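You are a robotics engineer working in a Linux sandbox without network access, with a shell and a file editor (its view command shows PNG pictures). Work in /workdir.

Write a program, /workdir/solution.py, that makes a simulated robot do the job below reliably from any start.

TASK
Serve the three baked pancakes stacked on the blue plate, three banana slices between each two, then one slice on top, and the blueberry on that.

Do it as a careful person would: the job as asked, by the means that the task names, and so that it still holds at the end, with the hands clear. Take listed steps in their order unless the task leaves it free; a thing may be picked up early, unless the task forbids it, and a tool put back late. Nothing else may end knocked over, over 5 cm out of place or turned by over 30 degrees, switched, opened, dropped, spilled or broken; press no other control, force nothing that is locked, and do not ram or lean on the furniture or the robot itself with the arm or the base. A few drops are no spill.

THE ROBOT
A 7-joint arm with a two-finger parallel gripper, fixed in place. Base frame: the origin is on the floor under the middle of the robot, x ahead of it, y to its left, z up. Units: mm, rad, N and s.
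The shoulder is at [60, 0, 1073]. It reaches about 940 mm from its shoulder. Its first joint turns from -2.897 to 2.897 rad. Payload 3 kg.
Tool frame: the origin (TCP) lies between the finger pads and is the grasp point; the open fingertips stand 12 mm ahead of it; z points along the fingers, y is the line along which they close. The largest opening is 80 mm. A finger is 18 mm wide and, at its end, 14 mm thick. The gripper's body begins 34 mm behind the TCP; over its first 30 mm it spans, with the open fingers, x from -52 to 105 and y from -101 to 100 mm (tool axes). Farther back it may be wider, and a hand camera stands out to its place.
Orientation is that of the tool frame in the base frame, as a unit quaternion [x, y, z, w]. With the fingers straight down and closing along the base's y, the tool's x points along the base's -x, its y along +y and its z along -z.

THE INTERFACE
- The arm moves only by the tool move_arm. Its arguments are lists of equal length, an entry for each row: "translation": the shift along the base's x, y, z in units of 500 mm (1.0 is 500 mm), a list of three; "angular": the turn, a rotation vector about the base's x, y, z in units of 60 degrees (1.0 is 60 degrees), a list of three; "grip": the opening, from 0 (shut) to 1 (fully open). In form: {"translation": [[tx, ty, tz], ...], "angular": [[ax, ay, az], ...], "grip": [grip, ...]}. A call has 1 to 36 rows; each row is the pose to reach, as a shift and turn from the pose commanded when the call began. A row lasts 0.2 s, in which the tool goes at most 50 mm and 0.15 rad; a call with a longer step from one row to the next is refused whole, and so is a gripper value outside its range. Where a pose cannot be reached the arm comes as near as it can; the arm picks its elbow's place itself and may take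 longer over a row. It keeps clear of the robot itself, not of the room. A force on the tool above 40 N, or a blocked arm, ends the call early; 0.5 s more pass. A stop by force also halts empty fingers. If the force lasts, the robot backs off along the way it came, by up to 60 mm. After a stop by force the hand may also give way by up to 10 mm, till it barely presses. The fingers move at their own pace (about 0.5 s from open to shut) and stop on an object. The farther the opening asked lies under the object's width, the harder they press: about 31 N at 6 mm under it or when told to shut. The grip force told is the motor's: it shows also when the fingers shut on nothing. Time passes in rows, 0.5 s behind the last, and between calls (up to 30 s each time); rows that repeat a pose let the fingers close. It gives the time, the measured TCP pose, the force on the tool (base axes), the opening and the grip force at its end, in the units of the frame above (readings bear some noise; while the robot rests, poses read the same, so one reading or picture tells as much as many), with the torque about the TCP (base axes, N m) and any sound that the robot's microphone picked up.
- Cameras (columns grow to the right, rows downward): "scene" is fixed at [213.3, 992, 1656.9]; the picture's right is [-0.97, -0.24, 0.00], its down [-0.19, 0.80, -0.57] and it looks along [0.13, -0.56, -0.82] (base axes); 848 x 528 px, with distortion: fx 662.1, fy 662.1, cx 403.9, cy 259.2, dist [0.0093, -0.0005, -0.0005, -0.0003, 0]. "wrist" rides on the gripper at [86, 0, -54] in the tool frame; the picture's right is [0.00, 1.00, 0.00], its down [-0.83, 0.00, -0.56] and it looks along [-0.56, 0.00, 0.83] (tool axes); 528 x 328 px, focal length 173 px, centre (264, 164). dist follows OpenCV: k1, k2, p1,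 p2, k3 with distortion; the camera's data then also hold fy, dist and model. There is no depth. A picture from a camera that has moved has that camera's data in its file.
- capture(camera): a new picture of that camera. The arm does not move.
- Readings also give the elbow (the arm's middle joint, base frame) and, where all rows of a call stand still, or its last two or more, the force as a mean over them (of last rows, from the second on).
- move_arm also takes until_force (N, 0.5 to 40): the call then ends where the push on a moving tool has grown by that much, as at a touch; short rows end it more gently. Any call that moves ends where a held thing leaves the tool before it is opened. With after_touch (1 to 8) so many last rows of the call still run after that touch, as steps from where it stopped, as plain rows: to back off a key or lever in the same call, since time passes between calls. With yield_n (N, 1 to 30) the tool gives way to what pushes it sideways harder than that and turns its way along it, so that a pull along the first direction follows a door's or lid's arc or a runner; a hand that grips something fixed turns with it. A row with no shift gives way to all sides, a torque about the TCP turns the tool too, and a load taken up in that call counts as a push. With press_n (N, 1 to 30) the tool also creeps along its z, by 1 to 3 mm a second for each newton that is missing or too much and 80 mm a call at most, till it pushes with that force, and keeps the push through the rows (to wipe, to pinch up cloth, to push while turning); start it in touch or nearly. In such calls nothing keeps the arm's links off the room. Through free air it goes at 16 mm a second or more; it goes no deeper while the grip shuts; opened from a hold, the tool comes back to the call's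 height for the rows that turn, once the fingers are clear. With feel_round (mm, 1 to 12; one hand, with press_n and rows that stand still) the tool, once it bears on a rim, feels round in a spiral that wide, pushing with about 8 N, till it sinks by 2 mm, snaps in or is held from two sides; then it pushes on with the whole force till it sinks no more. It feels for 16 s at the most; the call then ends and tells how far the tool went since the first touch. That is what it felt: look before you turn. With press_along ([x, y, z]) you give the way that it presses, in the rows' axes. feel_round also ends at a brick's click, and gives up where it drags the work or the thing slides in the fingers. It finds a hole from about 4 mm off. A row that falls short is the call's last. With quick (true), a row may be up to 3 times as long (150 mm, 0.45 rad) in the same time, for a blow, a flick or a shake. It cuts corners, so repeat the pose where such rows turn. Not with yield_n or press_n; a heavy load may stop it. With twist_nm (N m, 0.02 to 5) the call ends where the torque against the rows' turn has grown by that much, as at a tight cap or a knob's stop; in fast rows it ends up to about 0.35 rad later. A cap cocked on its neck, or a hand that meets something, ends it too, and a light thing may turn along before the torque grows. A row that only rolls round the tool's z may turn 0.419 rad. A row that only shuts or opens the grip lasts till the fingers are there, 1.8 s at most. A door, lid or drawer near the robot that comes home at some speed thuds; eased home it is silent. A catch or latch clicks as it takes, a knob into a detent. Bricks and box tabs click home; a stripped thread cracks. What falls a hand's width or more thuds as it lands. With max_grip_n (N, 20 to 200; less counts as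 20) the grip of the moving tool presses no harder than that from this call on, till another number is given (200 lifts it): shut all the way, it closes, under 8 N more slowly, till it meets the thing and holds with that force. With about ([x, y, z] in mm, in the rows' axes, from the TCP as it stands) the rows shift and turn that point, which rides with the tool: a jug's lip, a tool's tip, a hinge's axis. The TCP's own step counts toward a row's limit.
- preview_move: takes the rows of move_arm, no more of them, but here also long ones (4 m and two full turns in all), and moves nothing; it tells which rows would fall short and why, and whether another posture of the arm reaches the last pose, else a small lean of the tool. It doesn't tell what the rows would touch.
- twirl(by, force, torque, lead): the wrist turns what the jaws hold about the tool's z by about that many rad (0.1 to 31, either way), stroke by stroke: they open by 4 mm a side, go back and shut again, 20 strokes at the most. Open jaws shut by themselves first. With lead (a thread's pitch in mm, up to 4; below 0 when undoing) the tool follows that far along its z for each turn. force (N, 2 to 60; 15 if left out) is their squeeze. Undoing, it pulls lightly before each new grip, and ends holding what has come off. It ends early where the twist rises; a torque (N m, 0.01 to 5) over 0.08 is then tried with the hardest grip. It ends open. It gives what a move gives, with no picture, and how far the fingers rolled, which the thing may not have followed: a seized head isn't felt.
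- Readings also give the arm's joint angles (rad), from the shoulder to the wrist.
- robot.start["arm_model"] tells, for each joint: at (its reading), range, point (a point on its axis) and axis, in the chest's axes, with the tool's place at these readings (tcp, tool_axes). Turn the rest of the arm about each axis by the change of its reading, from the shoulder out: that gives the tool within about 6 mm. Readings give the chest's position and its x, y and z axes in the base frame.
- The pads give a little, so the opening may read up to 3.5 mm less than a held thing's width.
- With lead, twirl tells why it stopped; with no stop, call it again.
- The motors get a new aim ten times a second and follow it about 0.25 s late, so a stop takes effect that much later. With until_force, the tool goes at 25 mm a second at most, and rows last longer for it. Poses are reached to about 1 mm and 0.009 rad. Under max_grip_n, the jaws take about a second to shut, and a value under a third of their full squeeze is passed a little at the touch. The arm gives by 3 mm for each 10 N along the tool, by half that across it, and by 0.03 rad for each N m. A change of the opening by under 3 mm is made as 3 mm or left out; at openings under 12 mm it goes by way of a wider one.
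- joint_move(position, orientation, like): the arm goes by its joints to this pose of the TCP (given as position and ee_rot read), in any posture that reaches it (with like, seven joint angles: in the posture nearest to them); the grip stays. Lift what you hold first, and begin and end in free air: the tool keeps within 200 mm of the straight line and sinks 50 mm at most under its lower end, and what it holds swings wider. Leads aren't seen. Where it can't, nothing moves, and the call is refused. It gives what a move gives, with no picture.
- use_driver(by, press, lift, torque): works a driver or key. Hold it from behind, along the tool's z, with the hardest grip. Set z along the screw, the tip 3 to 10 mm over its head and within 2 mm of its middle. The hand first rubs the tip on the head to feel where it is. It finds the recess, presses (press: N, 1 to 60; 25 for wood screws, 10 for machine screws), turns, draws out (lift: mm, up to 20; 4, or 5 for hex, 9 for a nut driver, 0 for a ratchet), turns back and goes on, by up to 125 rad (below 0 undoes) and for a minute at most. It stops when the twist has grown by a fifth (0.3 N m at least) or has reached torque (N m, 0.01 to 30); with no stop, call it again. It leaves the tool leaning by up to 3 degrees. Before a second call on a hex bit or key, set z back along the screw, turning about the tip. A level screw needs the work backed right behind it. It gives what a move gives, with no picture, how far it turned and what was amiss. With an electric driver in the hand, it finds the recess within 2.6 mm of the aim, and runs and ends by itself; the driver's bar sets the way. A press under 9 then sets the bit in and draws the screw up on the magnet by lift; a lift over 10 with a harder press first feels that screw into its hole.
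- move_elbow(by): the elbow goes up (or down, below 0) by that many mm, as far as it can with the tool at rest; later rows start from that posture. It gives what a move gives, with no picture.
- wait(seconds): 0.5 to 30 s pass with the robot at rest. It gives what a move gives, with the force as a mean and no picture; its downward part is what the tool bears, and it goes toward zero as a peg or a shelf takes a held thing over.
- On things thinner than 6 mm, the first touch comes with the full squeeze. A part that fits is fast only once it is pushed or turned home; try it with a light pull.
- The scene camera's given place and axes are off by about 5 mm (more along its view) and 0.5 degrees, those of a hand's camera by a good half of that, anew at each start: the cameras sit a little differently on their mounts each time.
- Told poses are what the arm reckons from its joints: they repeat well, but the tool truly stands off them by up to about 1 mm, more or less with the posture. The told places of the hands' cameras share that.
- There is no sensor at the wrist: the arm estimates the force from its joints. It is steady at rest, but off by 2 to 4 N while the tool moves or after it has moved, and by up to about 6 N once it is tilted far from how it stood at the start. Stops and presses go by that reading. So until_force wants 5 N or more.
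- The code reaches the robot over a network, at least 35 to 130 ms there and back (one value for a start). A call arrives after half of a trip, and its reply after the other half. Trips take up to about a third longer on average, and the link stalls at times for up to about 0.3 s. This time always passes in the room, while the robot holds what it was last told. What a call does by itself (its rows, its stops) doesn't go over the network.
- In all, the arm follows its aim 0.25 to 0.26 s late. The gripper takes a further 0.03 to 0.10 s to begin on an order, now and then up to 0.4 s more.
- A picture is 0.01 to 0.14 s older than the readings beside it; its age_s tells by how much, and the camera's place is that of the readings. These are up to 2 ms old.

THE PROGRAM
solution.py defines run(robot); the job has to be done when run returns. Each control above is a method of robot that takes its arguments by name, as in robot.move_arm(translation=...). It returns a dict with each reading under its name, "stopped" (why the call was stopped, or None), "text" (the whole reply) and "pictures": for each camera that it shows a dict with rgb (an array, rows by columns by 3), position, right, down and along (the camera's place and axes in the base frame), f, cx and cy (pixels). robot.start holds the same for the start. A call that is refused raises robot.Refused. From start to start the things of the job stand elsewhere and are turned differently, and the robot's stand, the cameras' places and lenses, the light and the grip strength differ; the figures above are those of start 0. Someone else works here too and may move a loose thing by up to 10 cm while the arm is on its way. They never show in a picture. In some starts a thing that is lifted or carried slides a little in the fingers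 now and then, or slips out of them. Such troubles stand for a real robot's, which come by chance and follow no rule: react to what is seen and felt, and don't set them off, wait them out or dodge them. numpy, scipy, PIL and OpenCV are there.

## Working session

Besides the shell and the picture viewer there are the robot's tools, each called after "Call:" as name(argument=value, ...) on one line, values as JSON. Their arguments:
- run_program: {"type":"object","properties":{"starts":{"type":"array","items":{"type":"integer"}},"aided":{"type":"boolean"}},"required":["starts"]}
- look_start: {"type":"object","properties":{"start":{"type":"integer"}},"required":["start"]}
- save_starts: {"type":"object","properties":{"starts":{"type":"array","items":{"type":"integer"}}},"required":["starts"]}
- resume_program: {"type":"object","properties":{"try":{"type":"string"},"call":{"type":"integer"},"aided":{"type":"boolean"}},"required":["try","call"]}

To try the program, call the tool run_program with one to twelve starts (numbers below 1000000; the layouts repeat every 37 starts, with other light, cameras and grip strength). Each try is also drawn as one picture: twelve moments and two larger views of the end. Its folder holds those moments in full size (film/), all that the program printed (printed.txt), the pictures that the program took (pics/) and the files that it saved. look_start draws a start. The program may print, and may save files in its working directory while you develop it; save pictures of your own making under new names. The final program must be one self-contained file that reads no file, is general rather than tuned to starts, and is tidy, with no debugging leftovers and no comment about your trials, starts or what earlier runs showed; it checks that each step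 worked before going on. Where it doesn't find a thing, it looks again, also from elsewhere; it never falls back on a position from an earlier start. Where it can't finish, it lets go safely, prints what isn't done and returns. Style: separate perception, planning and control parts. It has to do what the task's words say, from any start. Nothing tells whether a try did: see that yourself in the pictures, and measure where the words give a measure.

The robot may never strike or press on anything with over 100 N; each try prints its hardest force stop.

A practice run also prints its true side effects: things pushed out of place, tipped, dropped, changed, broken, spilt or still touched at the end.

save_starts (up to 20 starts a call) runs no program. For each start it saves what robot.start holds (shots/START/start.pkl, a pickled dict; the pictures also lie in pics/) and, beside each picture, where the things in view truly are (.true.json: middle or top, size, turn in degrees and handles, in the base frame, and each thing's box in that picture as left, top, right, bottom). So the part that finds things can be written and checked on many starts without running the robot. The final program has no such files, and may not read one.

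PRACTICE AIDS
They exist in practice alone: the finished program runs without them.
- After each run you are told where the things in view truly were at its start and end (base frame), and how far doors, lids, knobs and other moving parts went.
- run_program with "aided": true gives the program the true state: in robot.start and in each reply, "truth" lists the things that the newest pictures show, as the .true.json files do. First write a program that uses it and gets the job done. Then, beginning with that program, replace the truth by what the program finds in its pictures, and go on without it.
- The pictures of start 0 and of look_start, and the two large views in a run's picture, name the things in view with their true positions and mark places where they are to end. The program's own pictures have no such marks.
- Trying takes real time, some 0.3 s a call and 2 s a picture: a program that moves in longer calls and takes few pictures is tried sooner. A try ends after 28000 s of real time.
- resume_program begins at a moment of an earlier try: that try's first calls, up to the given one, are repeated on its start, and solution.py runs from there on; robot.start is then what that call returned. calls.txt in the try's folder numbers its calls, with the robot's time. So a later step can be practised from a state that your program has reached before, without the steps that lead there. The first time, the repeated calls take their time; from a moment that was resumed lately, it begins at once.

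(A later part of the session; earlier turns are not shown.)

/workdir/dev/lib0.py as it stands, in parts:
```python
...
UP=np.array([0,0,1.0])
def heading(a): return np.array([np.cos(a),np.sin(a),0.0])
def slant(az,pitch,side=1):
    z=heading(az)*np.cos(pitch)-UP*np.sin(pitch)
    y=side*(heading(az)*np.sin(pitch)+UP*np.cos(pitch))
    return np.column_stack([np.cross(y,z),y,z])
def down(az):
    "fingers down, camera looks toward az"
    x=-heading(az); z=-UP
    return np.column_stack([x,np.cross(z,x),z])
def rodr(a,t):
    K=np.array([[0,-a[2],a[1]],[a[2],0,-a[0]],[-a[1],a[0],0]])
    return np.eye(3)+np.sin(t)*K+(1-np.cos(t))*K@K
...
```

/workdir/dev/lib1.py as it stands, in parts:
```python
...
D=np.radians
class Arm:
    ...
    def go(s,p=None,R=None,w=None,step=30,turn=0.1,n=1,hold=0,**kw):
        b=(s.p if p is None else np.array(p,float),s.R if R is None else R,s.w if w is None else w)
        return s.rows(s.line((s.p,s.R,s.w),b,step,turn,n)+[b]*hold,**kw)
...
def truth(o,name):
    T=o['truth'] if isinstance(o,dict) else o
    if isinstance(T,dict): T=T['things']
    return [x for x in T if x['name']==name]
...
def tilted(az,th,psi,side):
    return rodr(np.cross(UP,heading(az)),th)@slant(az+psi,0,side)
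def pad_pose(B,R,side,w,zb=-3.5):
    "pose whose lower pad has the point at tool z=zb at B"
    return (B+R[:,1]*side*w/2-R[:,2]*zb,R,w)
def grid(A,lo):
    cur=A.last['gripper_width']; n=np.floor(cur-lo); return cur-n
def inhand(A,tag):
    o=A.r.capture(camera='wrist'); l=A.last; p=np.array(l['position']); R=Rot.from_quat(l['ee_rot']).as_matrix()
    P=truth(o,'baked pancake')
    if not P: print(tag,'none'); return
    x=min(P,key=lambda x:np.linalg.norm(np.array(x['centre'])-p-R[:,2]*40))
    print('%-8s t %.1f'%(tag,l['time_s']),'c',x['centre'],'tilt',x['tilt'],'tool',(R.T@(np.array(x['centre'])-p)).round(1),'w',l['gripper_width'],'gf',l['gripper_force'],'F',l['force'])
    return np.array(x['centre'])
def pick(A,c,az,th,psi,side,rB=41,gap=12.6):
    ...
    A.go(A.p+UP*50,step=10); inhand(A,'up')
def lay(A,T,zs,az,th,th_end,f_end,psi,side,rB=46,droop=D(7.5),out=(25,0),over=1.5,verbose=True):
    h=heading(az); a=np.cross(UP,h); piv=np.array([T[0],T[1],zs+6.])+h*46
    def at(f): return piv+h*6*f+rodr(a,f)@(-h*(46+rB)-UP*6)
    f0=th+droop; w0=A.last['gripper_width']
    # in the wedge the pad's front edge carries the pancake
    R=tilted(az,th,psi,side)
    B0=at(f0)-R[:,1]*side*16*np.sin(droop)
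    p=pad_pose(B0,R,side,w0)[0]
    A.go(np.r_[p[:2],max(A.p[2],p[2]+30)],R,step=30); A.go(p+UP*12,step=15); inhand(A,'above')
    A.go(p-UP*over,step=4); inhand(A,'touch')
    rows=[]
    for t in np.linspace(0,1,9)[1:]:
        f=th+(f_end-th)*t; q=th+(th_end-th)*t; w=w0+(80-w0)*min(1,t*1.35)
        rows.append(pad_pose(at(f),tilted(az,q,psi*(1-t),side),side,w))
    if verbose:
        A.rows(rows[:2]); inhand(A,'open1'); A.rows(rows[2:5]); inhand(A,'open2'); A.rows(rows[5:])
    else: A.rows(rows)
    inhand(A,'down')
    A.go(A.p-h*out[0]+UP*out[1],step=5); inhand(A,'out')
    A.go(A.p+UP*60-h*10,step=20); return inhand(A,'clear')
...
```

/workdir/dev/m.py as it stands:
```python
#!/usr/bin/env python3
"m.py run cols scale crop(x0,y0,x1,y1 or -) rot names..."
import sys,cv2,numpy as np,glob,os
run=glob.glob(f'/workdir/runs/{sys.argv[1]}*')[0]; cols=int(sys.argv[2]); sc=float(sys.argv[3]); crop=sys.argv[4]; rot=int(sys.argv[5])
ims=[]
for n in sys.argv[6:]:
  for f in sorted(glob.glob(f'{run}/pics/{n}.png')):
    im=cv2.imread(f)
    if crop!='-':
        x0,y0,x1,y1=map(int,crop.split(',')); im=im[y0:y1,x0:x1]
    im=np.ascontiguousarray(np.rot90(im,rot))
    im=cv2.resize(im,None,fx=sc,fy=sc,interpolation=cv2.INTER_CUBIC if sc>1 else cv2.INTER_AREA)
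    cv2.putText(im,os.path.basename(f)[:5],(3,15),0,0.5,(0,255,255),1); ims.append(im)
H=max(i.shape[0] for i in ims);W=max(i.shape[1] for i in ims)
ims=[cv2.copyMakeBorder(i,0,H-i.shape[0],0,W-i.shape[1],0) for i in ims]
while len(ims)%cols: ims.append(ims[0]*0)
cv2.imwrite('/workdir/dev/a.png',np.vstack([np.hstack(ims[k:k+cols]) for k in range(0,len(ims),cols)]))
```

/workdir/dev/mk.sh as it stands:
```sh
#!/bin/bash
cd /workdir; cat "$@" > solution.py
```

View /workdir/dev/a.png

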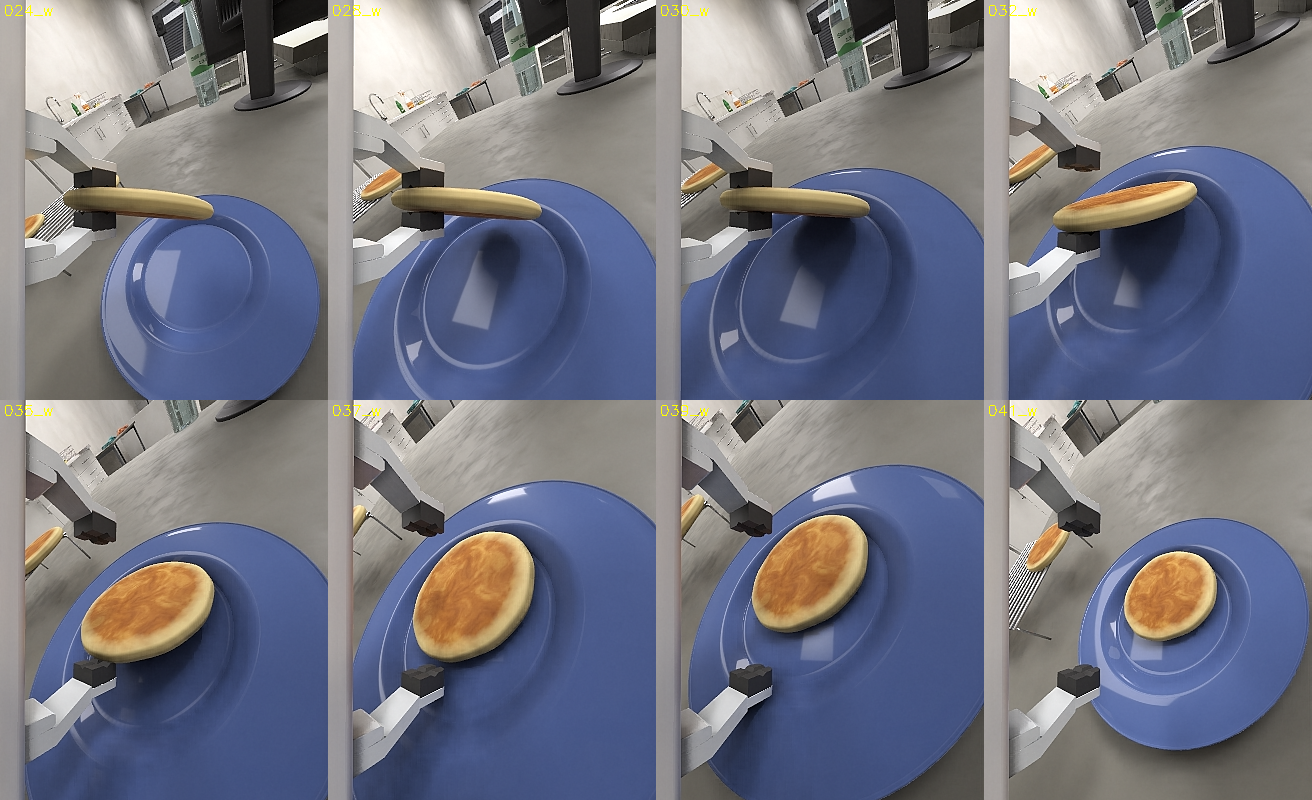

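```bash
cd /workdir; python3 - <<'E'
s=open('dev/lib1.py').read()
s=s[:s.index('def lay(')]
s+='''
BODY=np.array([[x,y,z] for x in (-31,0,31) for y,z in [(y,-34) for y in range(40,101,5)]+[(100,z) for z in range(-40,-101,-10)]],float)
def clearance(pose,side,plate):
    p,R,w=pose; P=(BODY*[1,-side,1])@R.T+p
    r=np.linalg.norm(P[:,:2]-plate[:2],axis=1)
    return np.min(P[:,2]-np.where(r<116,780,760))
def lay(A,T,zs,az,psi,side,plate,rB=46,droop=D(7.5),over=1.5,verbose=True,margin=4,short=6,nrow=8):
    h=heading(az); a=np.cross(UP,h); piv=np.array([T[0],T[1],zs+6.])+h*(46-short)
    def at(f): return piv+h*6*f+rodr(a,f)@(-h*(46+rB)-UP*6)
    w0=A.last['gripper_width']
    for th in D(np.arange(10,70,1.)):
        R=tilted(az,th,psi,side); first=pad_pose(at(th+droop)-R[:,1]*side*16*np.sin(droop),R,side,w0)
        if clearance(first,side,plate)>margin+over: break
    p=first[0]; ths=[th]
    A.go(np.r_[p[:2],max(A.p[2],p[2]+30)],R,step=30); A.go(p+UP*12,step=15); inhand(A,'above')
    A.go(p-UP*over,step=4); inhand(A,'touch')
    rows=[]; on_plate=zs<775; f_end=D(15) if on_plate else D(-1)
    for t in np.linspace(0,1,nrow+1)[1:]:
        f=th+(f_end-th)*t; w=w0+(80-w0)*min(1,t*1.35)
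        for q in np.arange(ths[-1]-.05,1.4,.01):
            row=pad_pose(at(f),tilted(az,q,psi,side),side,w)
            if clearance(row,side,plate)>margin and clearance(pad_pose(at(f),row[1],side,max(w0,w-10)),side,plate)>0: break
        ths.append(q); rows.append(row)
    print('pitches',np.degrees(ths).round())
    if verbose:
        A.rows(rows[:2]); inhand(A,'open1'); A.rows(rows[2:5]); inhand(A,'open2'); A.rows(rows[5:])
    else: A.rows(rows)
    inhand(A,'down')
    if on_plate:
        A.go(*pad_pose(at(f_end)-h*3,tilted(az,D(68),psi,side),side,80),turn=.08); inhand(A,'steep')
        A.go(A.p-h*8+UP*6,step=5); inhand(A,'out')
    else:
        A.go(A.p-h*24+UP*2,step=8); inhand(A,'out')
    A.go(A.p+UP*60-h*15,step=20); return inhand(A,'clear')
def leaning(p,lean=None):
    az=np.arctan2(p[1],p[0]-60)-D(25)
    return rodr(np.cross(UP,heading(az)),-lean)@down(az+np.pi)
def slice_to(A,c,T,zs,lo=30.,wo=40,dz=14):
    c=np.array(c,float); lean=D(np.clip((np.hypot(c[0]-60,c[1])-740)/4,0,30)); c[2]=772+dz+9*np.sin(lean)-12*(1-np.cos(lean)); hz=c[2]-772
    off=lambda R:-R[:,2]*4*[1,1,0]
    R=leaning(c,lean); c=c+off(R)
    A.go(np.r_[A.p[:2],max(A.p[2],890)]); A.go(np.r_[c[:2],890],R,wo,step=45,turn=.14); A.go(c+UP*20,step=35); A.go(c,step=10)
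    A.go(w=grid(A,lo)+.3); w=A.last['gripper_width'];g=A.last['gripper_force']
    A.go(c+UP*(zs+30-772),step=20)
    R=leaning(T,lean); p=np.array([T[0],T[1],zs+hz+.3])+off(R)
    for k in range(3):
        if A.go(p+UP*25,R,step=40,turn=.14): break
    A.go(p,step=8); w2=A.last['gripper_width']
    A.go(w=wo-2); A.go(p+UP*30,step=15)
    o=A.r.capture(camera='wrist'); x=min(truth(o,'banana slice' if lo>20 else 'blueberry'),key=lambda x:np.linalg.norm(np.array(x['centre'])-p))
    print('slice',w,g,w2,np.array(x['centre'][:2])-T[:2],x['foot_top_z'],np.degrees(lean).round())
    return np.array(x['centre'])
'''
open('dev/lib1.py','w').write(s)
E
cat > dev/e1.py <<'E'
def run(robot):
    A=Arm(robot); T=robot.start['truth']; P=truth(T,'baked pancake')
    az=D(P[0]['yaw']+90); side=-1
    pl=np.array(truth(T,'blue plate')[0]['centre']); S=[x['centre'] for x in truth(T,'banana slice')]
    S.sort(key=lambda c:np.hypot(c[0]-60,c[1]))
    azp=np.arctan2(pl[1],pl[0]-60)-D(30)
    pick(A,np.array(P[1]['centre'],float),az,D(24),0,side,rB=42)
    c=lay(A,pl,766,azp,0,side,pl,short=10)
    for k in range(3): slice_to(A,S.pop(0),c+heading(azp+k*D(120))*34,778)
    A.go(A.p+UP*100)
    pick(A,np.array(P[0]['centre'],float),az,D(24),0,side,rB=42)
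    print('target',c)
    c=lay(A,c,793,azp,0,side,pl)
E
dev/mk.sh dev/lib0.py dev/lib1.py dev/e1.py
```

```text
(no output)
```

Call:
run_program(starts=[16], aided=true)

```text
start 16: the program ran to its end; ended at 97 s after 88 calls; force stops 0; side effects: none; picture: runs/016_start16/film.png
truly, at the start (base frame, mm): baked pancake middle [137.0, 775.0, 821.0], turned -55.0 degrees; baked pancake middle [199.0, 686.0, 821.0], turned 15.0 degrees; baked pancake middle [305.0, 750.0, 821.0], turned 85.0 degrees; banana slice middle [425.0, 235.0, 779.0], turned -33.0 degrees; banana slice middle [480.0, 199.0, 779.0], turned -2.0 degrees; banana slice middle [535.0, 163.0, 779.0], turned 29.0 degrees; banana slice middle [463.0, 293.0, 779.0], turned 60.0 degrees; banana slice middle [518.0, 257.0, 779.0], turned 91.0 degrees; banana slice middle [574.0, 221.0, 779.0], turned 122.0 degrees; banana slice middle [583.0, 296.0, 779.0], turned 153.0 degrees; blueberry middle [526.0, 333.0, 778.0], turned -33.0 degrees; blue plate middle [361.0, 521.0, 770.0], turned -164.0 degrees; fruit board middle [518.0, 257.0, 766.0], turned -33.0 degrees
truly, at the end (base frame, mm): baked pancake middle [369.0, 525.0, 799.0], turned -60.0 degrees; baked pancake middle [364.0, 523.0, 772.0], turned 9.0 degrees; baked pancake middle [305.0, 750.0, 821.0], turned 85.0 degrees; banana slice middle [334.0, 540.0, 786.0], turned 35.0 degrees; banana slice middle [364.0, 489.0, 786.0], turned 82.0 degrees; banana slice middle [518.0, 257.0, 779.0], turned 91.0 degrees; banana slice middle [574.0, 221.0, 779.0], turned 122.0 degrees; banana slice middle [583.0, 296.0, 779.0], turned 153.0 degrees; blue plate middle [359.0, 520.0, 770.0], turned -164.0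 degrees; pancake rack middle [229.0, 772.0, 787.0], turned -55.0 degrees; fruit board middle [518.0, 257.0, 766.0], turned -33.0 degrees
w 18.1 gf 0.1 F [-5.9, 0.2, 0.8]
closed   t 12.9 c [207.0, 692.0, 840.0] tilt 25 tool [ 0.1  1.3 41.6] w 13.1 gf 0.2 F [-5.3, 0.1, 1.1]
up       t 14.8 c [207.0, 691.0, 886.0] tilt 31 tool [-0.5  4.4 42.7] w 13.3 gf 0.4 F [-4.8, -1.8, 0.0]
above    t 18.6 c [370.0, 526.0, 818.0] tilt 50 tool [-0.4  6.4 42.9] w 13.3 gf 0.7 F [-4.3, -1.2, -0.9]
touch    t 20.2 c [371.0, 527.0, 805.0] tilt 49 tool [-0.6  4.6 43.7] w 13.3 gf 0.5 F [-5.3, -1.3, 0.2]
pitches [42. 43. 43. 43. 44. 48. 49. 51. 56.]
open1    t 21.3 c [365.0, 524.0, 797.0] tilt 34 tool [-1.1  5.3 44.6] w 36.1 gf 0.1 F [-4.3, -1.0, 0.7]
open2    t 22.6 c [365.0, 523.0, 787.0] tilt 20 tool [-0.4  8.5 45.5] w 70.1 gf 0.9 F [-4.4, -1.8, 0.3]
down     t 24.0 c [365.0, 523.0, 776.0] tilt 5 tool [ 0.1 -0.6 40.2] w 80.0 gf 0.0 F [-4.4, -0.5, -0.1]
steep    t 25.3 c [365.0, 524.0, 772.0] tilt 0 tool [ -1.  -10.4  35.8] w 80.0 gf 0.0 F [-2.9, -1.6, 1.2]
out      t 26.4 c [365.0, 524.0, 772.0] tilt 0 tool [ -1.4 -15.3  44.8] w 80.0 gf 0.0 F [-2.1, -1.4, -0.1]
clear    t 28.0 c [365.0, 524.0, 772.0] tilt 0 tool [ -1.3  -7.3 105.5] w 80.0 gf 0.0 F [-1.1, -1.6, -0.1]
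slice 31.1 0.7 31.1 [-0.45 -0.99] [778.0, 793.0] 0.0
slice 30.3 1.0 30.3 [ 0.44 -0.01] [778.0, 793.0] 0.0
slice 30.4 0.9 30.4 [ 0.01 -1.  ] [778.0, 793.0] 0.0
in       t 78.4 c [137.0, 775.0, 821.0] tilt 0 tool [-0.3 14.7 31.9] w 80.0 gf 0.1 F [-5.0, -0.8, -0.8]
raised   t 81.0 c [146.0, 781.0, 840.0] tilt 25 tool [-0.1  3.5 42.6] w 18.1 gf 0.0 F [-5.5, 0.0, -1.2]
closed   t 81.9 c [147.0, 781.0, 840.0] tilt 25 tool [ 0.1  0.3 43.5] w 13.3 gf 0.0 F [-5.8, -0.1, -0.4]
up       t 83.6 c [147.0, 781.0, 883.0] tilt 34 tool [ 0.4  6.6 45.4] w 13.4 gf 1.2 F [-5.8, -0.4, -0.9]
target [365. 524. 772.]
above    t 88.0 c [373.0, 527.0, 836.0] tilt 42 tool [ 1.   7.4 45.5] w 13.4 gf 1.3 F [-3.8, 0.4, -0.7]
touch    t 89.5 c [374.0, 528.0, 825.0] tilt 37 tool [-0.   4.7 45.3] w 13.3 gf 0.0 F [-4.7, -1.4, 0.2]
pitches [31. 37. 38. 40. 42. 44. 46. 52. 57.]
open1    t 90.7 c [368.0, 525.0, 816.0] tilt 22 tool [ 0.4 -1.  42.4] w 35.9 gf 0.1 F [-4.0, -0.5, 0.1]
open2    t 92.0 c [369.0, 526.0, 803.0] tilt 6 tool [ 0.4  2.5 41.2] w 69.5 gf 0.4 F [-4.8, -0.9, -0.4]
down     t 93.3 c [366.0, 524.0, 772.0] tilt 0 tool [-0.3  6.4 42.7] w 79.6 gf 0.0 F [-3.0, -1.1, 1.6]
out      t 94.9 c [364.0, 523.0, 772.0] tilt 0 tool [ 0.3 -9.5 55.7] w 79.3 gf 0.0 F [-0.5, -1.1, 2.1]
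clear    t 96.4 c [369.0, 525.0, 799.0] tilt 0 tool [-0.  -9.7 94.1] w 79.6 gf 0.1 F [-3.6, -0.4, -0.2]
```

```bash
cd /workdir; cat runs/016*/printed.txt | head -22; dev/m.py 016 4 1.0 60,0,460,328 -1 $(ls runs/016*/pics | grep wrist.png | tail -7 | sed s/.png//); grep -n capture runs/016*/calls.txt | tail -9 | tr '\n' ' '
```

```text
in       t 9.3 c [199.0, 686.0, 821.0] tilt 0 tool [-0.7 15.3 31.3] w 80.0 gf 0.0 F [-6.0, -0.5, 0.1]
raised   t 12.0 c [207.0, 691.0, 840.0] tilt 25 tool [ 0.1  3.6 41.2] w 18.1 gf 0.1 F [-5.9, 0.2, 0.8]
closed   t 12.9 c [207.0, 692.0, 840.0] tilt 25 tool [ 0.1  1.3 41.6] w 13.1 gf 0.2 F [-5.3, 0.1, 1.1]
up       t 14.8 c [207.0, 691.0, 886.0] tilt 31 tool [-0.5  4.4 42.7] w 13.3 gf 0.4 F [-4.8, -1.8, 0.0]
above    t 18.6 c [370.0, 526.0, 818.0] tilt 50 tool [-0.4  6.4 42.9] w 13.3 gf 0.7 F [-4.3, -1.2, -0.9]
touch    t 20.2 c [371.0, 527.0, 805.0] tilt 49 tool [-0.6  4.6 43.7] w 13.3 gf 0.5 F [-5.3, -1.3, 0.2]
pitches [42. 43. 43. 43. 44. 48. 49. 51. 56.]
open1    t 21.3 c [365.0, 524.0, 797.0] tilt 34 tool [-1.1  5.3 44.6] w 36.1 gf 0.1 F [-4.3, -1.0, 0.7]
open2    t 22.6 c [365.0, 523.0, 787.0] tilt 20 tool [-0.4  8.5 45.5] w 70.1 gf 0.9 F [-4.4, -1.8, 0.3]
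down     t 24.0 c [365.0, 523.0, 776.0] tilt 5 tool [ 0.1 -0.6 40.2] w 80.0 gf 0.0 F [-4.4, -0.5, -0.1]
steep    t 25.3 c [365.0, 524.0, 772.0] tilt 0 tool [ -1.  -10.4  35.8] w 80.0 gf 0.0 F [-2.9, -1.6, 1.2]
out      t 26.4 c [365.0, 524.0, 772.0] tilt 0 tool [ -1.4 -15.3  44.8] w 80.0 gf 0.0 F [-2.1, -1.4, -0.1]
clear    t 28.0 c [365.0, 524.0, 772.0] tilt 0 tool [ -1.3  -7.3 105.5] w 80.0 gf 0.0 F [-1.1, -1.6, -0.1]
slice 31.1 0.7 31.1 [-0.45 -0.99] [778.0, 793.0] 0.0
slice 30.3 1.0 30.3 [ 0.44 -0.01] [778.0, 793.0] 0.0
slice 30.4 0.9 30.4 [ 0.01 -1.  ] [778.0, 793.0] 0.0
in       t 78.4 c [137.0, 775.0, 821.0] tilt 0 tool [-0.3 14.7 31.9] w 80.0 gf 0.1 F [-5.0, -0.8, -0.8]
raised   t 81.0 c [146.0, 781.0, 840.0] tilt 25 tool [-0.1  3.5 42.6] w 18.1 gf 0.0 F [-5.5, 0.0, -1.2]
closed   t 81.9 c [147.0, 781.0, 840.0] tilt 25 tool [ 0.1  0.3 43.5] w 13.3 gf 0.0 F [-5.8, -0.1, -0.4]
up       t 83.6 c [147.0, 781.0, 883.0] tilt 34 tool [ 0.4  6.6 45.4] w 13.4 gf 1.2 F [-5.8, -0.4, -0.9]
target [365. 524. 772.]
above    t 88.0 c [373.0, 527.0, 836.0] tilt 42 tool [ 1.   7.4 45.5] w 13.4 gf 1.3 F [-3.8, 0.4, -0.7]
71:71 82.0 s capture 73:73 83.8 s capture 76:76 88.1 s capture 78:78 89.6 s capture 80:80 90.8 s capture 82:82 92.1 s capture 84:84 93.4 s capture 86:86 95.0 s capture 88:88 96.5 s capture 
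```

View /workdir/dev/a.png

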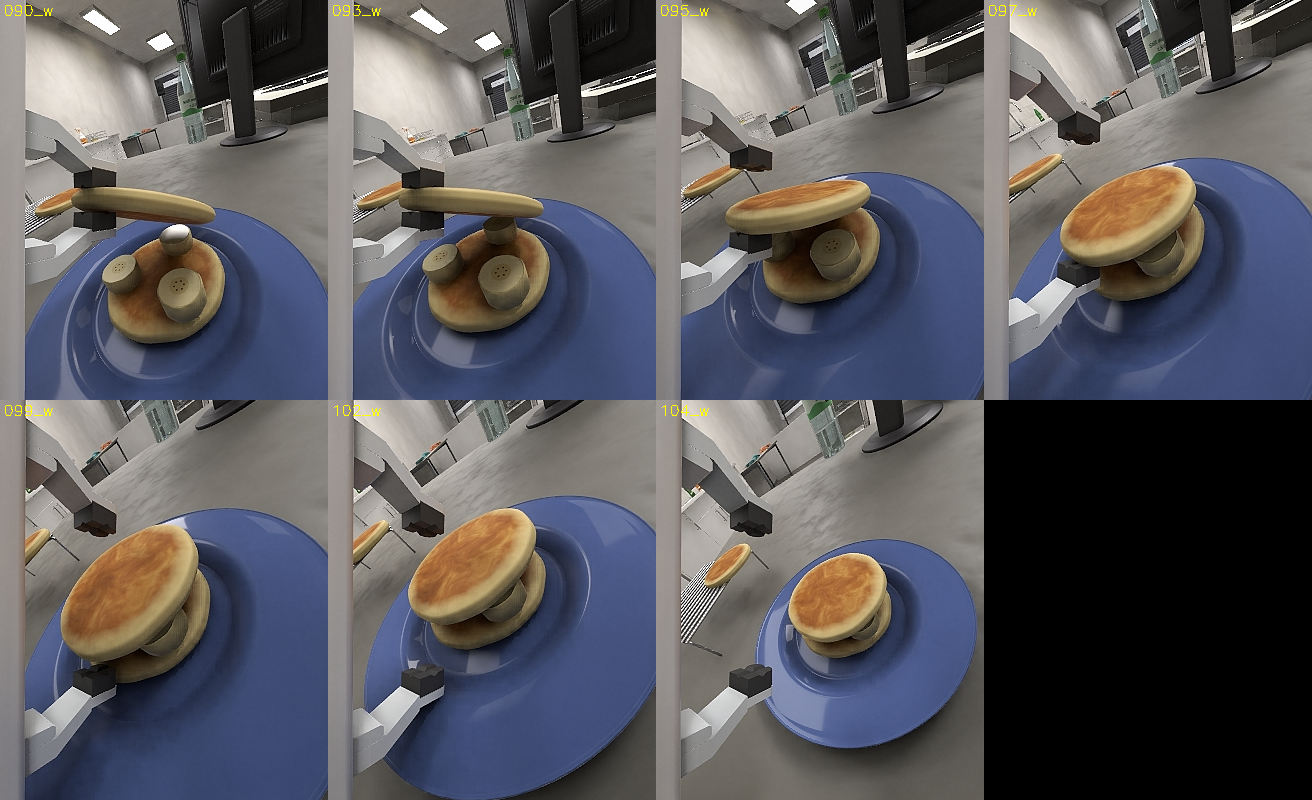

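```bash
cd /workdir
cat > dev/e3.py <<'E'
def run(robot):
    A=Arm(robot); T=robot.start['truth']
    o=robot.preview_move(translation=[[0,.4,0],[0,.4,-.1],[1.,1,0]],angular=[[0,0,1],[0,-1,1],[0,0,0]],grip=[1,1,1]); print({k:v for k,v in o.items() if k!='truth'})
    o=robot.preview_move(translation=[[0,.1,0]],angular=[[0,0,1]],grip=[1]); print({k:v for k,v in o.items() if k!='truth'})
    b=truth(T,'blueberry')[0]; c=np.array(b['centre'],float); c[2]=786; R=down(D(b['yaw']+180))
    A.go(c+UP*140,R,28,step=45,turn=.14); robot.capture(camera='scene'); A.go(c+UP*20);A.go(c,step=12)
    for w in (18.3,17.3,16.3,15.3,13.3,11,0):
        A.go(w=23); A.go(w=w,hold=2,**({} if w else {'max_grip_n':20})); print(w,A.last['gripper_width'],A.last['gripper_force'])
    A.go(w=28)
    A.go(c+UP*140,down(D(b['yaw']+90)));robot.capture(camera='scene')
E
dev/mk.sh dev/lib0.py dev/lib1.py dev/e3.py
```

```text
(no output)
```

Call:
run_program(starts=[7], aided=true)

```text
start 7: the program ran to its end; ended at 27 s after 23 calls; force stops 0; side effects: none; picture: runs/017_start7/film.png
truly, at the start (base frame, mm): baked pancake middle [167.0, 749.0, 821.0], turned -37.0 degrees; baked pancake middle [253.0, 684.0, 821.0], turned 33.0 degrees; baked pancake middle [334.0, 778.0, 821.0], turned 103.0 degrees; banana slice middle [583.0, 409.0, 779.0], turned -58.0 degrees; banana slice middle [618.0, 353.0, 779.0], turned -27.0 degrees; banana slice middle [653.0, 297.0, 779.0], turned 4.0 degrees; banana slice middle [642.0, 446.0, 779.0], turned 35.0 degrees; banana slice middle [677.0, 390.0, 779.0], turned 66.0 degrees; banana slice middle [712.0, 334.0, 779.0], turned 97.0 degrees; banana slice middle [752.0, 398.0, 779.0], turned 128.0 degrees; blueberry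 middle [716.0, 456.0, 778.0], turned -58.0 degrees; blue plate middle [422.0, 537.0, 770.0], turned -54.0 degrees; pancake rack middle [254.0, 776.0, 787.0], turned -37.0 degrees
truly, at the end (base frame, mm): baked pancake middle [167.0, 749.0, 821.0], turned -37.0 degrees; baked pancake middle [253.0, 684.0, 821.0], turned 33.0 degrees; baked pancake middle [334.0, 778.0, 821.0], turned 103.0 degrees; banana slice middle [583.0, 409.0, 779.0], turned -58.0 degrees; banana slice middle [618.0, 353.0, 779.0], turned -27.0 degrees; banana slice middle [653.0, 297.0, 779.0], turned 4.0 degrees; banana slice middle [642.0, 446.0, 779.0], turned 35.0 degrees; banana slice middle [677.0, 390.0, 779.0], turned 66.0 degrees; banana slice middle [712.0, 334.0, 779.0], turned 97.0 degrees; banana slice middle [752.0, 398.0, 779.0], turned 128.0 degrees; blueberry middle [716.0, 456.0, 778.0], turned -58.0 degrees; blue plate middle [422.0, 537.0, 770.0], turned -54.0 degrees; fruit board middle [677.0, 390.0, 766.0], turned -58.0 degrees
{'stopped': None, 'text': 'would fall short: row 3 (row 3: the arm is stretched; short by 387.0 mm and 0.977 rad; no clear posture reaches the last pose from here)', 'would fall short': 'row 3 (row 3: the arm is stretched; short by 387.0 mm and 0.977 rad; no clear posture reaches the last pose from here)', 'pictures': {}}
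{'stopped': None, 'text': 'every row is in reach', 'every row is in reach': '', 'pictures': {}}
18.3 18.1 0.1
17.3 17.0 0.1
16.3 16.6 1.5
15.3 16.4 2.7
13.3 16.0 8.9
11 15.5 14.0
0 15.3 17.7
```

```bash
cd /workdir; dev/m.py 017 2 1.5 0,0,420,340 0 '00[1-9]_scene' '0[1-9]*_scene'
```

```text
(no output)
```

View /workdir/dev/a.png

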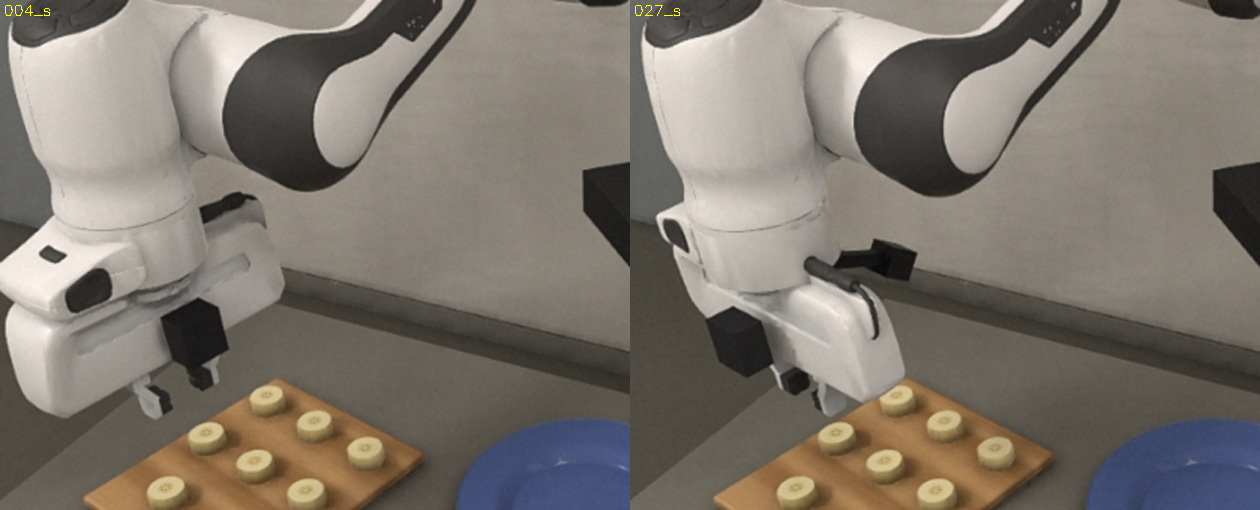

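```bash
cd /workdir; cat > dev/e2.py <<'E'
def variant(A,c,az,kind,side=-1,rB=42):
    th=D(24); h=heading(az); th0=D(42) if kind in 'cd' else th; w0=34 if kind in 'cd' else 80
    R=tilted(az,th,0,side); R0=tilted(az,th0,0,side)
    if kind in 'cd': rB=39.5
    B=c-h*rB; B[2]=813
    pre=pad_pose(B-h*40,R0,side,w0)
    A.go(np.r_[A.p[:2],max(A.p[2],960)])
    A.go(np.r_[pre[0][:2],960],R0,w0,step=45,turn=.14); A.go(*pre,step=25)
    A.go(*pad_pose(B,R0,side,w0),step=10)
    piv=c+h*46; piv[2]=821
    def at(f): return piv+h*6*f+rodr(np.cross(UP,h),f)@(-h*(46+rB)-UP*6)
    top=th+D(2.5)
    if kind=='a':
        end=pad_pose(at(top),R,side,13)[0]
        A.rows([pad_pose(at(f),R,side,80) for f in (0,D(3))]+[(end,R,80)])
        A.go(w=grid(A,12.5)+.3)
    if kind=='b':
        end=pad_pose(at(top),R,side,13)[0]
        A.rows([pad_pose(at(f),R,side,80) for f in (0,D(3))]+[(end,R,80)]+[(end,R,w) for w in np.linspace(80,18,14)])
        A.go(w=grid(A,12.5)+.3)
    if kind in 'cd':
        f1=top-D(6.8)
        rows=[pad_pose(at(f1*t),tilted(az,th0+(th-th0)*t,0,side),side,w0) for t in np.linspace(0,1,9)]
        A.rows(rows); inhand(A,'raised')
        if kind=='d': A.rows([(A.p,A.R,w) for w in np.linspace(34,17,6)])
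        A.go(w=grid(A,12.5)+.3)
    inhand(A,kind+' closed')
    if kind in 'ac': A.go(A.p+UP*40,step=10)
    else: A.go(A.p+UP*30,tilted(az,D(5),0,side),step=10,turn=.08)
    inhand(A,kind+' up')
def run(robot):
    A=Arm(robot); T=robot.start['truth']; P=truth(T,'baked pancake'); az=D(P[0]['yaw']+90)
    pl=np.array(truth(T,'blue plate')[0]['centre'])
    A.go(R=slant(np.arctan2(A.p[1],A.p[0]-60),D(90),1),turn=.14)
    for s in (1,2): A.go(R=rodr(UP,D(80))@A.R,turn=.14)
    kinds={-55:'ac',-37:'bd'}[P[0]['yaw']]
    for k,kind in zip((1,0),kinds):
        variant(A,np.array(P[k]['centre'],float),az,kind)
        if k:
            A.go(np.r_[pl[:2]-heading(az)[:2]*30,A.p[2]]); A.go(np.r_[A.p[:2],850],slant(az,D(45),-1)); A.go(w=80); A.go(A.p-heading(az)*30+UP*30)
E
dev/mk.sh dev/lib0.py dev/lib1.py dev/e2.py
```

```text
(no output)
```

Call:
run_program(starts=[16,7], aided=true)

```text
start 16: the program ran to its end; ended at 41 s after 26 calls; force stops 0; side effects: baked is still touched; picture: runs/018_start16/film.png
truly, at the start (base frame, mm): baked pancake middle [137.0, 775.0, 821.0], turned -55.0 degrees; baked pancake middle [199.0, 686.0, 821.0], turned 15.0 degrees; baked pancake middle [305.0, 750.0, 821.0], turned 85.0 degrees; banana slice middle [425.0, 235.0, 779.0], turned -33.0 degrees; banana slice middle [480.0, 199.0, 779.0], turned -2.0 degrees; banana slice middle [535.0, 163.0, 779.0], turned 29.0 degrees; banana slice middle [463.0, 293.0, 779.0], turned 60.0 degrees; banana slice middle [518.0, 257.0, 779.0], turned 91.0 degrees; banana slice middle [574.0, 221.0, 779.0], turned 122.0 degrees; banana slice middle [583.0, 296.0, 779.0], turned 153.0 degrees; blueberry middle [526.0, 333.0, 778.0], turned -33.0 degrees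; blue plate middle [361.0, 521.0, 770.0], turned -164.0 degrees; fruit board middle [518.0, 257.0, 766.0], turned -33.0 degrees
truly, at the end (base frame, mm): baked pancake middle [145.0, 780.0, 880.0], turned -56.0 degrees; baked pancake middle [345.0, 510.0, 772.0], turned 14.0 degrees; baked pancake middle [305.0, 750.0, 821.0], turned 85.0 degrees; blue plate middle [361.0, 521.0, 770.0], turned -164.0 degrees; pancake rack middle [229.0, 772.0, 787.0], turned -55.0 degrees
a closed t 20.9 c [206.0, 691.0, 841.0] tilt 27 tool [-0.8  2.3 39.8] w 13.1 gf 0.5 F [-6.1, -1.7, -0.2]
a up     t 22.5 c [205.0, 690.0, 880.0] tilt 29 tool [-1.   3.3 39.1] w 13.3 gf 0.4 F [-6.1, -1.5, -0.2]
raised   t 37.9 c [142.0, 778.0, 836.0] tilt 20 tool [ 0.2  8.9 36.8] w 33.9 gf 0.2 F [-6.9, -0.1, -0.8]
c closed t 39.0 c [145.0, 780.0, 841.0] tilt 27 tool [ 0.3  2.7 38. ] w 13.0 gf 0.7 F [-6.9, -0.1, -1.0]
c up     t 40.5 c [145.0, 780.0, 880.0] tilt 29 tool [ 0.1  2.8 38.3] w 13.1 gf 0.9 F [-6.3, 0.0, -0.2]

start 7: the program ran to its end; ended at 39 s after 27 calls; force stops 3, the hardest at 47 N; side effects: none; picture: runs/018_start7/film.png
truly, at the start (base frame, mm): baked pancake middle [167.0, 749.0, 821.0], turned -37.0 degrees; baked pancake middle [253.0, 684.0, 821.0], turned 33.0 degrees; baked pancake middle [334.0, 778.0, 821.0], turned 103.0 degrees; banana slice middle [583.0, 409.0, 779.0], turned -58.0 degrees; banana slice middle [618.0, 353.0, 779.0], turned -27.0 degrees; banana slice middle [653.0, 297.0, 779.0], turned 4.0 degrees; banana slice middle [642.0, 446.0, 779.0], turned 35.0 degrees; banana slice middle [677.0, 390.0, 779.0], turned 66.0 degrees; banana slice middle [712.0, 334.0, 779.0], turned 97.0 degrees; banana slice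 middle [752.0, 398.0, 779.0], turned 128.0 degrees; blueberry middle [716.0, 456.0, 778.0], turned -58.0 degrees; blue plate middle [422.0, 537.0, 770.0], turned -54.0 degrees; pancake rack middle [254.0, 776.0, 787.0], turned -37.0 degrees
truly, at the end (base frame, mm): baked pancake middle [147.0, 728.0, 799.0], turned -22.0 degrees; baked pancake middle [395.0, 517.0, 778.0], turned 27.0 degrees; baked pancake middle [342.0, 784.0, 821.0], turned 100.0 degrees; banana slice middle [583.0, 409.0, 779.0], turned -58.0 degrees; banana slice middle [618.0, 353.0, 779.0], turned -27.0 degrees; banana slice middle [653.0, 297.0, 779.0], turned 4.0 degrees; banana slice middle [642.0, 446.0, 779.0], turned 35.0 degrees; banana slice middle [677.0, 390.0, 779.0], turned 66.0 degrees; banana slice middle [712.0, 334.0, 779.0], turned 97.0 degrees; banana slice middle [752.0, 398.0, 779.0], turned 128.0 degrees; blueberry middle [716.0, 456.0, 778.0], turned -58.0 degrees; blue plate middle [422.0, 537.0, 770.0], turned -54.0 degrees; pancake rack middle [264.0, 786.0, 787.0], turned -40.0 degrees
b closed t 17.4 c [257.0, 690.0, 841.0] tilt 28 tool [-0.4  2.8 38.7] w 12.8 gf 0.6 F [-1.1, -1.9, 0.7]
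b up     t 19.0 c [259.0, 694.0, 883.0] tilt 10 tool [-1.5  3.6 38.6] w 13.0 gf 0.7 F [-1.1, -2.6, 1.3]
STOPPED stopped in row 5: the force on the tool passed its limi
STOPPED stopped in row 7: the force on the tool passed its limi
STOPPED stopped in row 3: the force on the tool passed its limi
raised   t 32.7 c [155.0, 741.0, 816.0] tilt 49 tool [-4.5 -0.6 17.9] w 34.0 gf 0.2 F [-2.2, -2.2, 3.3]
d closed t 37.0 c [147.0, 728.0, 799.0] tilt 49 tool [-2.  22.1 18. ] w 12.8 gf 0.1 F [-2.1, -0.4, 1.5]
d up     t 39.3 c [147.0, 728.0, 799.0] tilt 49 tool [-1.7 58.6  3.3] w 12.8 gf 0.0 F [-2.1, -1.7, 2.5]
```

```bash
cd /workdir; sed -n 11,26p runs/018_start7/calls.txt | tr '\n' ';'; ls runs/018_start7/film; python3 - <<'E'
import cv2,glob,numpy as np
fs=sorted(glob.glob('runs/018_start7/film/*'))[4:10]
ims=[cv2.resize(cv2.imread(f),(530,330),interpolation=cv2.INTER_AREA) for f in fs]
cv2.imwrite('dev/a.png',np.vstack([np.hstack(ims[:3]),np.hstack(ims[3:])]))
E
```

```text
11 19.0 s move_arm;12 19.1 s capture;13 21.5 s move_arm;14 22.2 s move_arm;15 23.4 s move_arm;16 24.3 s move_arm;17 25.1 s move_arm;18 28.0 s move_arm;19 29.5 s move_arm;20 31.7 s move_arm;21 32.7 s move_arm;22 32.8 s capture;23 35.7 s move_arm;24 37.0 s move_arm;25 37.0 s capture;26 39.3 s move_arm;00_0s.png
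01_6s.png
02_6s.png
03_12s.png
04_17s.png
05_17s.png
06_23s.png
07_23s.png
08_30s.png
09_36s.png
10_36s.png
11_39s.png
```

View /workdir/dev/a.png

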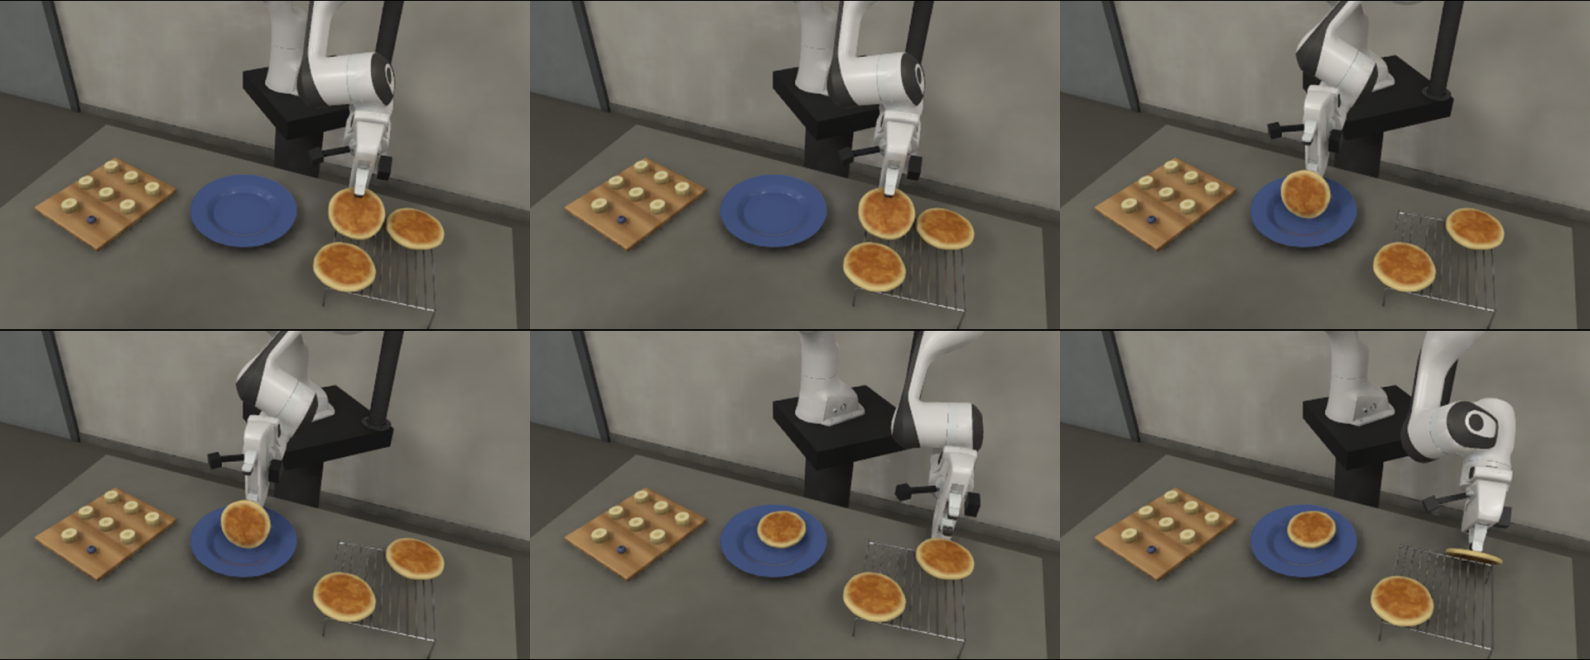

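```bash
cd /workdir; cat > dev/e2.py <<'E'
def run(robot):
    A=Arm(robot); A.w=34; print(A.last['position'],A.last['joint angles'],np.degrees(np.arcsin(-A.R[2,2])))
    for k in range(7):
        A.go(A.p-UP*20); l=A.last; print(l['position'],l['force'],l['joint angles'],l['elbow'])
    robot.capture(camera='scene'); robot.capture(camera='wrist')
E
dev/mk.sh dev/lib0.py dev/lib1.py dev/e2.py
```

```text
(no output)
```

Call:
resume_program(try="018_start7", call=18)

```text
start 7: the program ran to its end; ended at 34 s after 9 calls; force stops 3, the hardest at 45 N; side effects: none; picture: runs/019_start7/film.png
truly, at the start (base frame, mm): baked pancake middle [167.0, 749.0, 821.0], turned -37.0 degrees; baked pancake middle [253.0, 684.0, 821.0], turned 33.0 degrees; baked pancake middle [334.0, 778.0, 821.0], turned 103.0 degrees; banana slice middle [583.0, 409.0, 779.0], turned -58.0 degrees; banana slice middle [618.0, 353.0, 779.0], turned -27.0 degrees; banana slice middle [653.0, 297.0, 779.0], turned 4.0 degrees; banana slice middle [642.0, 446.0, 779.0], turned 35.0 degrees; banana slice middle [677.0, 390.0, 779.0], turned 66.0 degrees; banana slice middle [712.0, 334.0, 779.0], turned 97.0 degrees; banana slice middle [752.0, 398.0, 779.0], turned 128.0 degrees; blueberry middle [716.0, 456.0, 778.0], turned -58.0 degrees; blue plate middle [422.0, 537.0, 770.0], turned -54.0 degrees; pancake rack middle [254.0, 776.0, 787.0], turned -37.0 degrees
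truly, at the end (base frame, mm): baked pancake middle [167.0, 749.0, 821.0], turned -37.0 degrees; baked pancake middle [395.0, 517.0, 778.0], turned 27.0 degrees; baked pancake middle [334.0, 778.0, 821.0], turned 103.0 degrees; banana slice middle [583.0, 409.0, 779.0], turned -58.0 degrees; banana slice middle [618.0, 353.0, 779.0], turned -27.0 degrees; banana slice middle [653.0, 297.0, 779.0], turned 4.0 degrees; banana slice middle [642.0, 446.0, 779.0], turned 35.0 degrees; banana slice middle [677.0, 390.0, 779.0], turned 66.0 degrees; banana slice middle [712.0, 334.0, 779.0], turned 97.0 degrees; banana slice middle [752.0, 398.0, 779.0], turned 128.0 degrees; blueberry middle [716.0, 456.0, 778.0], turned -58.0 degrees; blue plate middle [422.0, 537.0, 770.0], turned -54.0 degrees; pancake rack middle [254.0, 776.0, 787.0], turned -37.0 degrees
[124.7, 697.7, 926.3] [2.281, 0.742, -0.709, 1.953, -2.11, 0.855, 1.368] 1.0480600703113818
[123.6, 698.4, 906.5] [-0.7, -1.4, 3.5] [2.279, 0.794, -0.702, 1.934, -2.094, 0.86, 1.396] [-74.9, 239.0, 1250.0]
[124.0, 698.5, 886.8] [-0.7, -0.8, 4.5] [2.26, 0.836, -0.677, 1.915, -2.089, 0.878, 1.421] [-77.0, 247.0, 1237.1]
[124.3, 698.6, 867.2] [-0.8, -0.6, 4.3] [2.243, 0.88, -0.653, 1.894, -2.082, 0.894, 1.438] [-78.0, 253.8, 1223.8]
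[126.9, 701.9, 858.1] [3.2, 1.3, 28.8] [2.211, 0.885, -0.635, 1.869, -2.089, 0.852, 1.433] [-72.0, 259.1, 1222.1]
STOPPED stopped in row 1: the force on the tool passed its limi
[126.0, 702.7, 856.0] [-2.8, -1.2, 2.8] [2.21, 0.881, -0.642, 1.866, -2.093, 0.812, 1.431] [-71.0, 258.9, 1223.0]
STOPPED stopped in row 1: the force on the tool passed its limi
[127.3, 702.1, 856.1] [-0.8, 0.5, 4.0] [2.21, 0.881, -0.642, 1.868, -2.091, 0.813, 1.431] [-71.0, 258.9, 1223.0]
STOPPED stopped in row 1: the force on the tool passed its limi
[127.0, 703.4, 856.0] [-1.1, -0.2, 3.2] [2.206, 0.881, -0.641, 1.862, -2.091, 0.812, 1.429] [-70.1, 259.1, 1223.2]
```

```bash
cd /workdir; cat > dev/e2.py <<'E'
def run(robot):
    A=Arm(robot); A.w=13.2; print(A.last['text'][:60].replace('\n',' '),A.last['joint angles'])
    A.go(np.r_[A.p[:2],850],slant(D(53),D(45),-1)); print(A.last['stopped'],list(A.last),A.last['text'])
E
dev/mk.sh dev/lib0.py dev/lib1.py dev/e2.py
```

```text
(no output)
```

Call:
resume_program(try="018_start7", call=13)

```text
start 7: the program ran to its end; ended at 22 s after 1 calls; force stops 0; side effects: baked is still touched; picture: runs/020_start7/film.png
truly, at the start (base frame, mm): baked pancake middle [167.0, 749.0, 821.0], turned -37.0 degrees; baked pancake middle [253.0, 684.0, 821.0], turned 33.0 degrees; baked pancake middle [334.0, 778.0, 821.0], turned 103.0 degrees; banana slice middle [583.0, 409.0, 779.0], turned -58.0 degrees; banana slice middle [618.0, 353.0, 779.0], turned -27.0 degrees; banana slice middle [653.0, 297.0, 779.0], turned 4.0 degrees; banana slice middle [642.0, 446.0, 779.0], turned 35.0 degrees; banana slice middle [677.0, 390.0, 779.0], turned 66.0 degrees; banana slice middle [712.0, 334.0, 779.0], turned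 97.0 degrees; banana slice middle [752.0, 398.0, 779.0], turned 128.0 degrees; blueberry middle [716.0, 456.0, 778.0], turned -58.0 degrees; blue plate middle [422.0, 537.0, 770.0], turned -54.0 degrees; pancake rack middle [254.0, 776.0, 787.0], turned -37.0 degrees
truly, at the end (base frame, mm): baked pancake middle [167.0, 749.0, 821.0], turned -37.0 degrees; baked pancake middle [426.0, 545.0, 882.0], turned 31.0 degrees; baked pancake middle [334.0, 778.0, 821.0], turned 103.0 degrees; banana slice middle [583.0, 409.0, 779.0], turned -58.0 degrees; banana slice middle [618.0, 353.0, 779.0], turned -27.0 degrees; banana slice middle [653.0, 297.0, 779.0], turned 4.0 degrees; banana slice middle [642.0, 446.0, 779.0], turned 35.0 degrees; banana slice middle [677.0, 390.0, 779.0], turned 66.0 degrees; banana slice middle [712.0, 334.0, 779.0], turned 97.0 degrees; banana slice middle [752.0, 398.0, 779.0], turned 128.0 degrees; blueberry middle [716.0, 456.0, 778.0], turned -58.0 degrees; blue plate middle [422.0, 537.0, 770.0], turned -54.0 degrees; pancake rack middle [254.0, 776.0, 787.0], turned -37.0 degrees; fruit board middle [677.0, 390.0, 766.0], turned -58.0 degrees
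time_s: 21.5 position: [402.4, 513.5, 888.5] ee_rot: [0.696, [2.049, 0.78, -0.949, 2.323, -2.857, 1.014, 2.073]
None ['stopped', 'text', 'time_s', 'position', 'ee_rot', 'force', 'wrist_torque', 'gripper_width', 'gripper_force', 'joint angles', 'elbow', 'out of reach, approached as far as the arm can', "joints allow a turn about the tool's z of", 'chest position', 'chest axes', 'pictures'] time_s: 22.2
position: [402.7, 513.5, 888.3]
ee_rot: [0.696, -0.238, 0.222, -0.64]
force: [0.2, -1.2, 1.3]
wrist_torque: [0.03, 0.31, 0.0]
gripper_width: 13.0
gripper_force: 0.8
joint angles: [2.047, 0.782, -0.949, 2.321, -2.854, 1.012, 2.072]
elbow: [2.0, 258.9, 1263.8]
out of reach, approached as far as the arm can: row 1 (row 1: joint 5, 7 at its end (1 is at the shoulder); short by 4.0 mm and 0.105 rad)
joints allow a turn about the tool's z of: [0.0, -2.269]
chest position: [-0.0, 0.1, 1073.0]
chest axes: [[1.0, 0.0, 0.0], [0.0, 1.0, 0.0], [0.0, 0.0, 1.0]]
```

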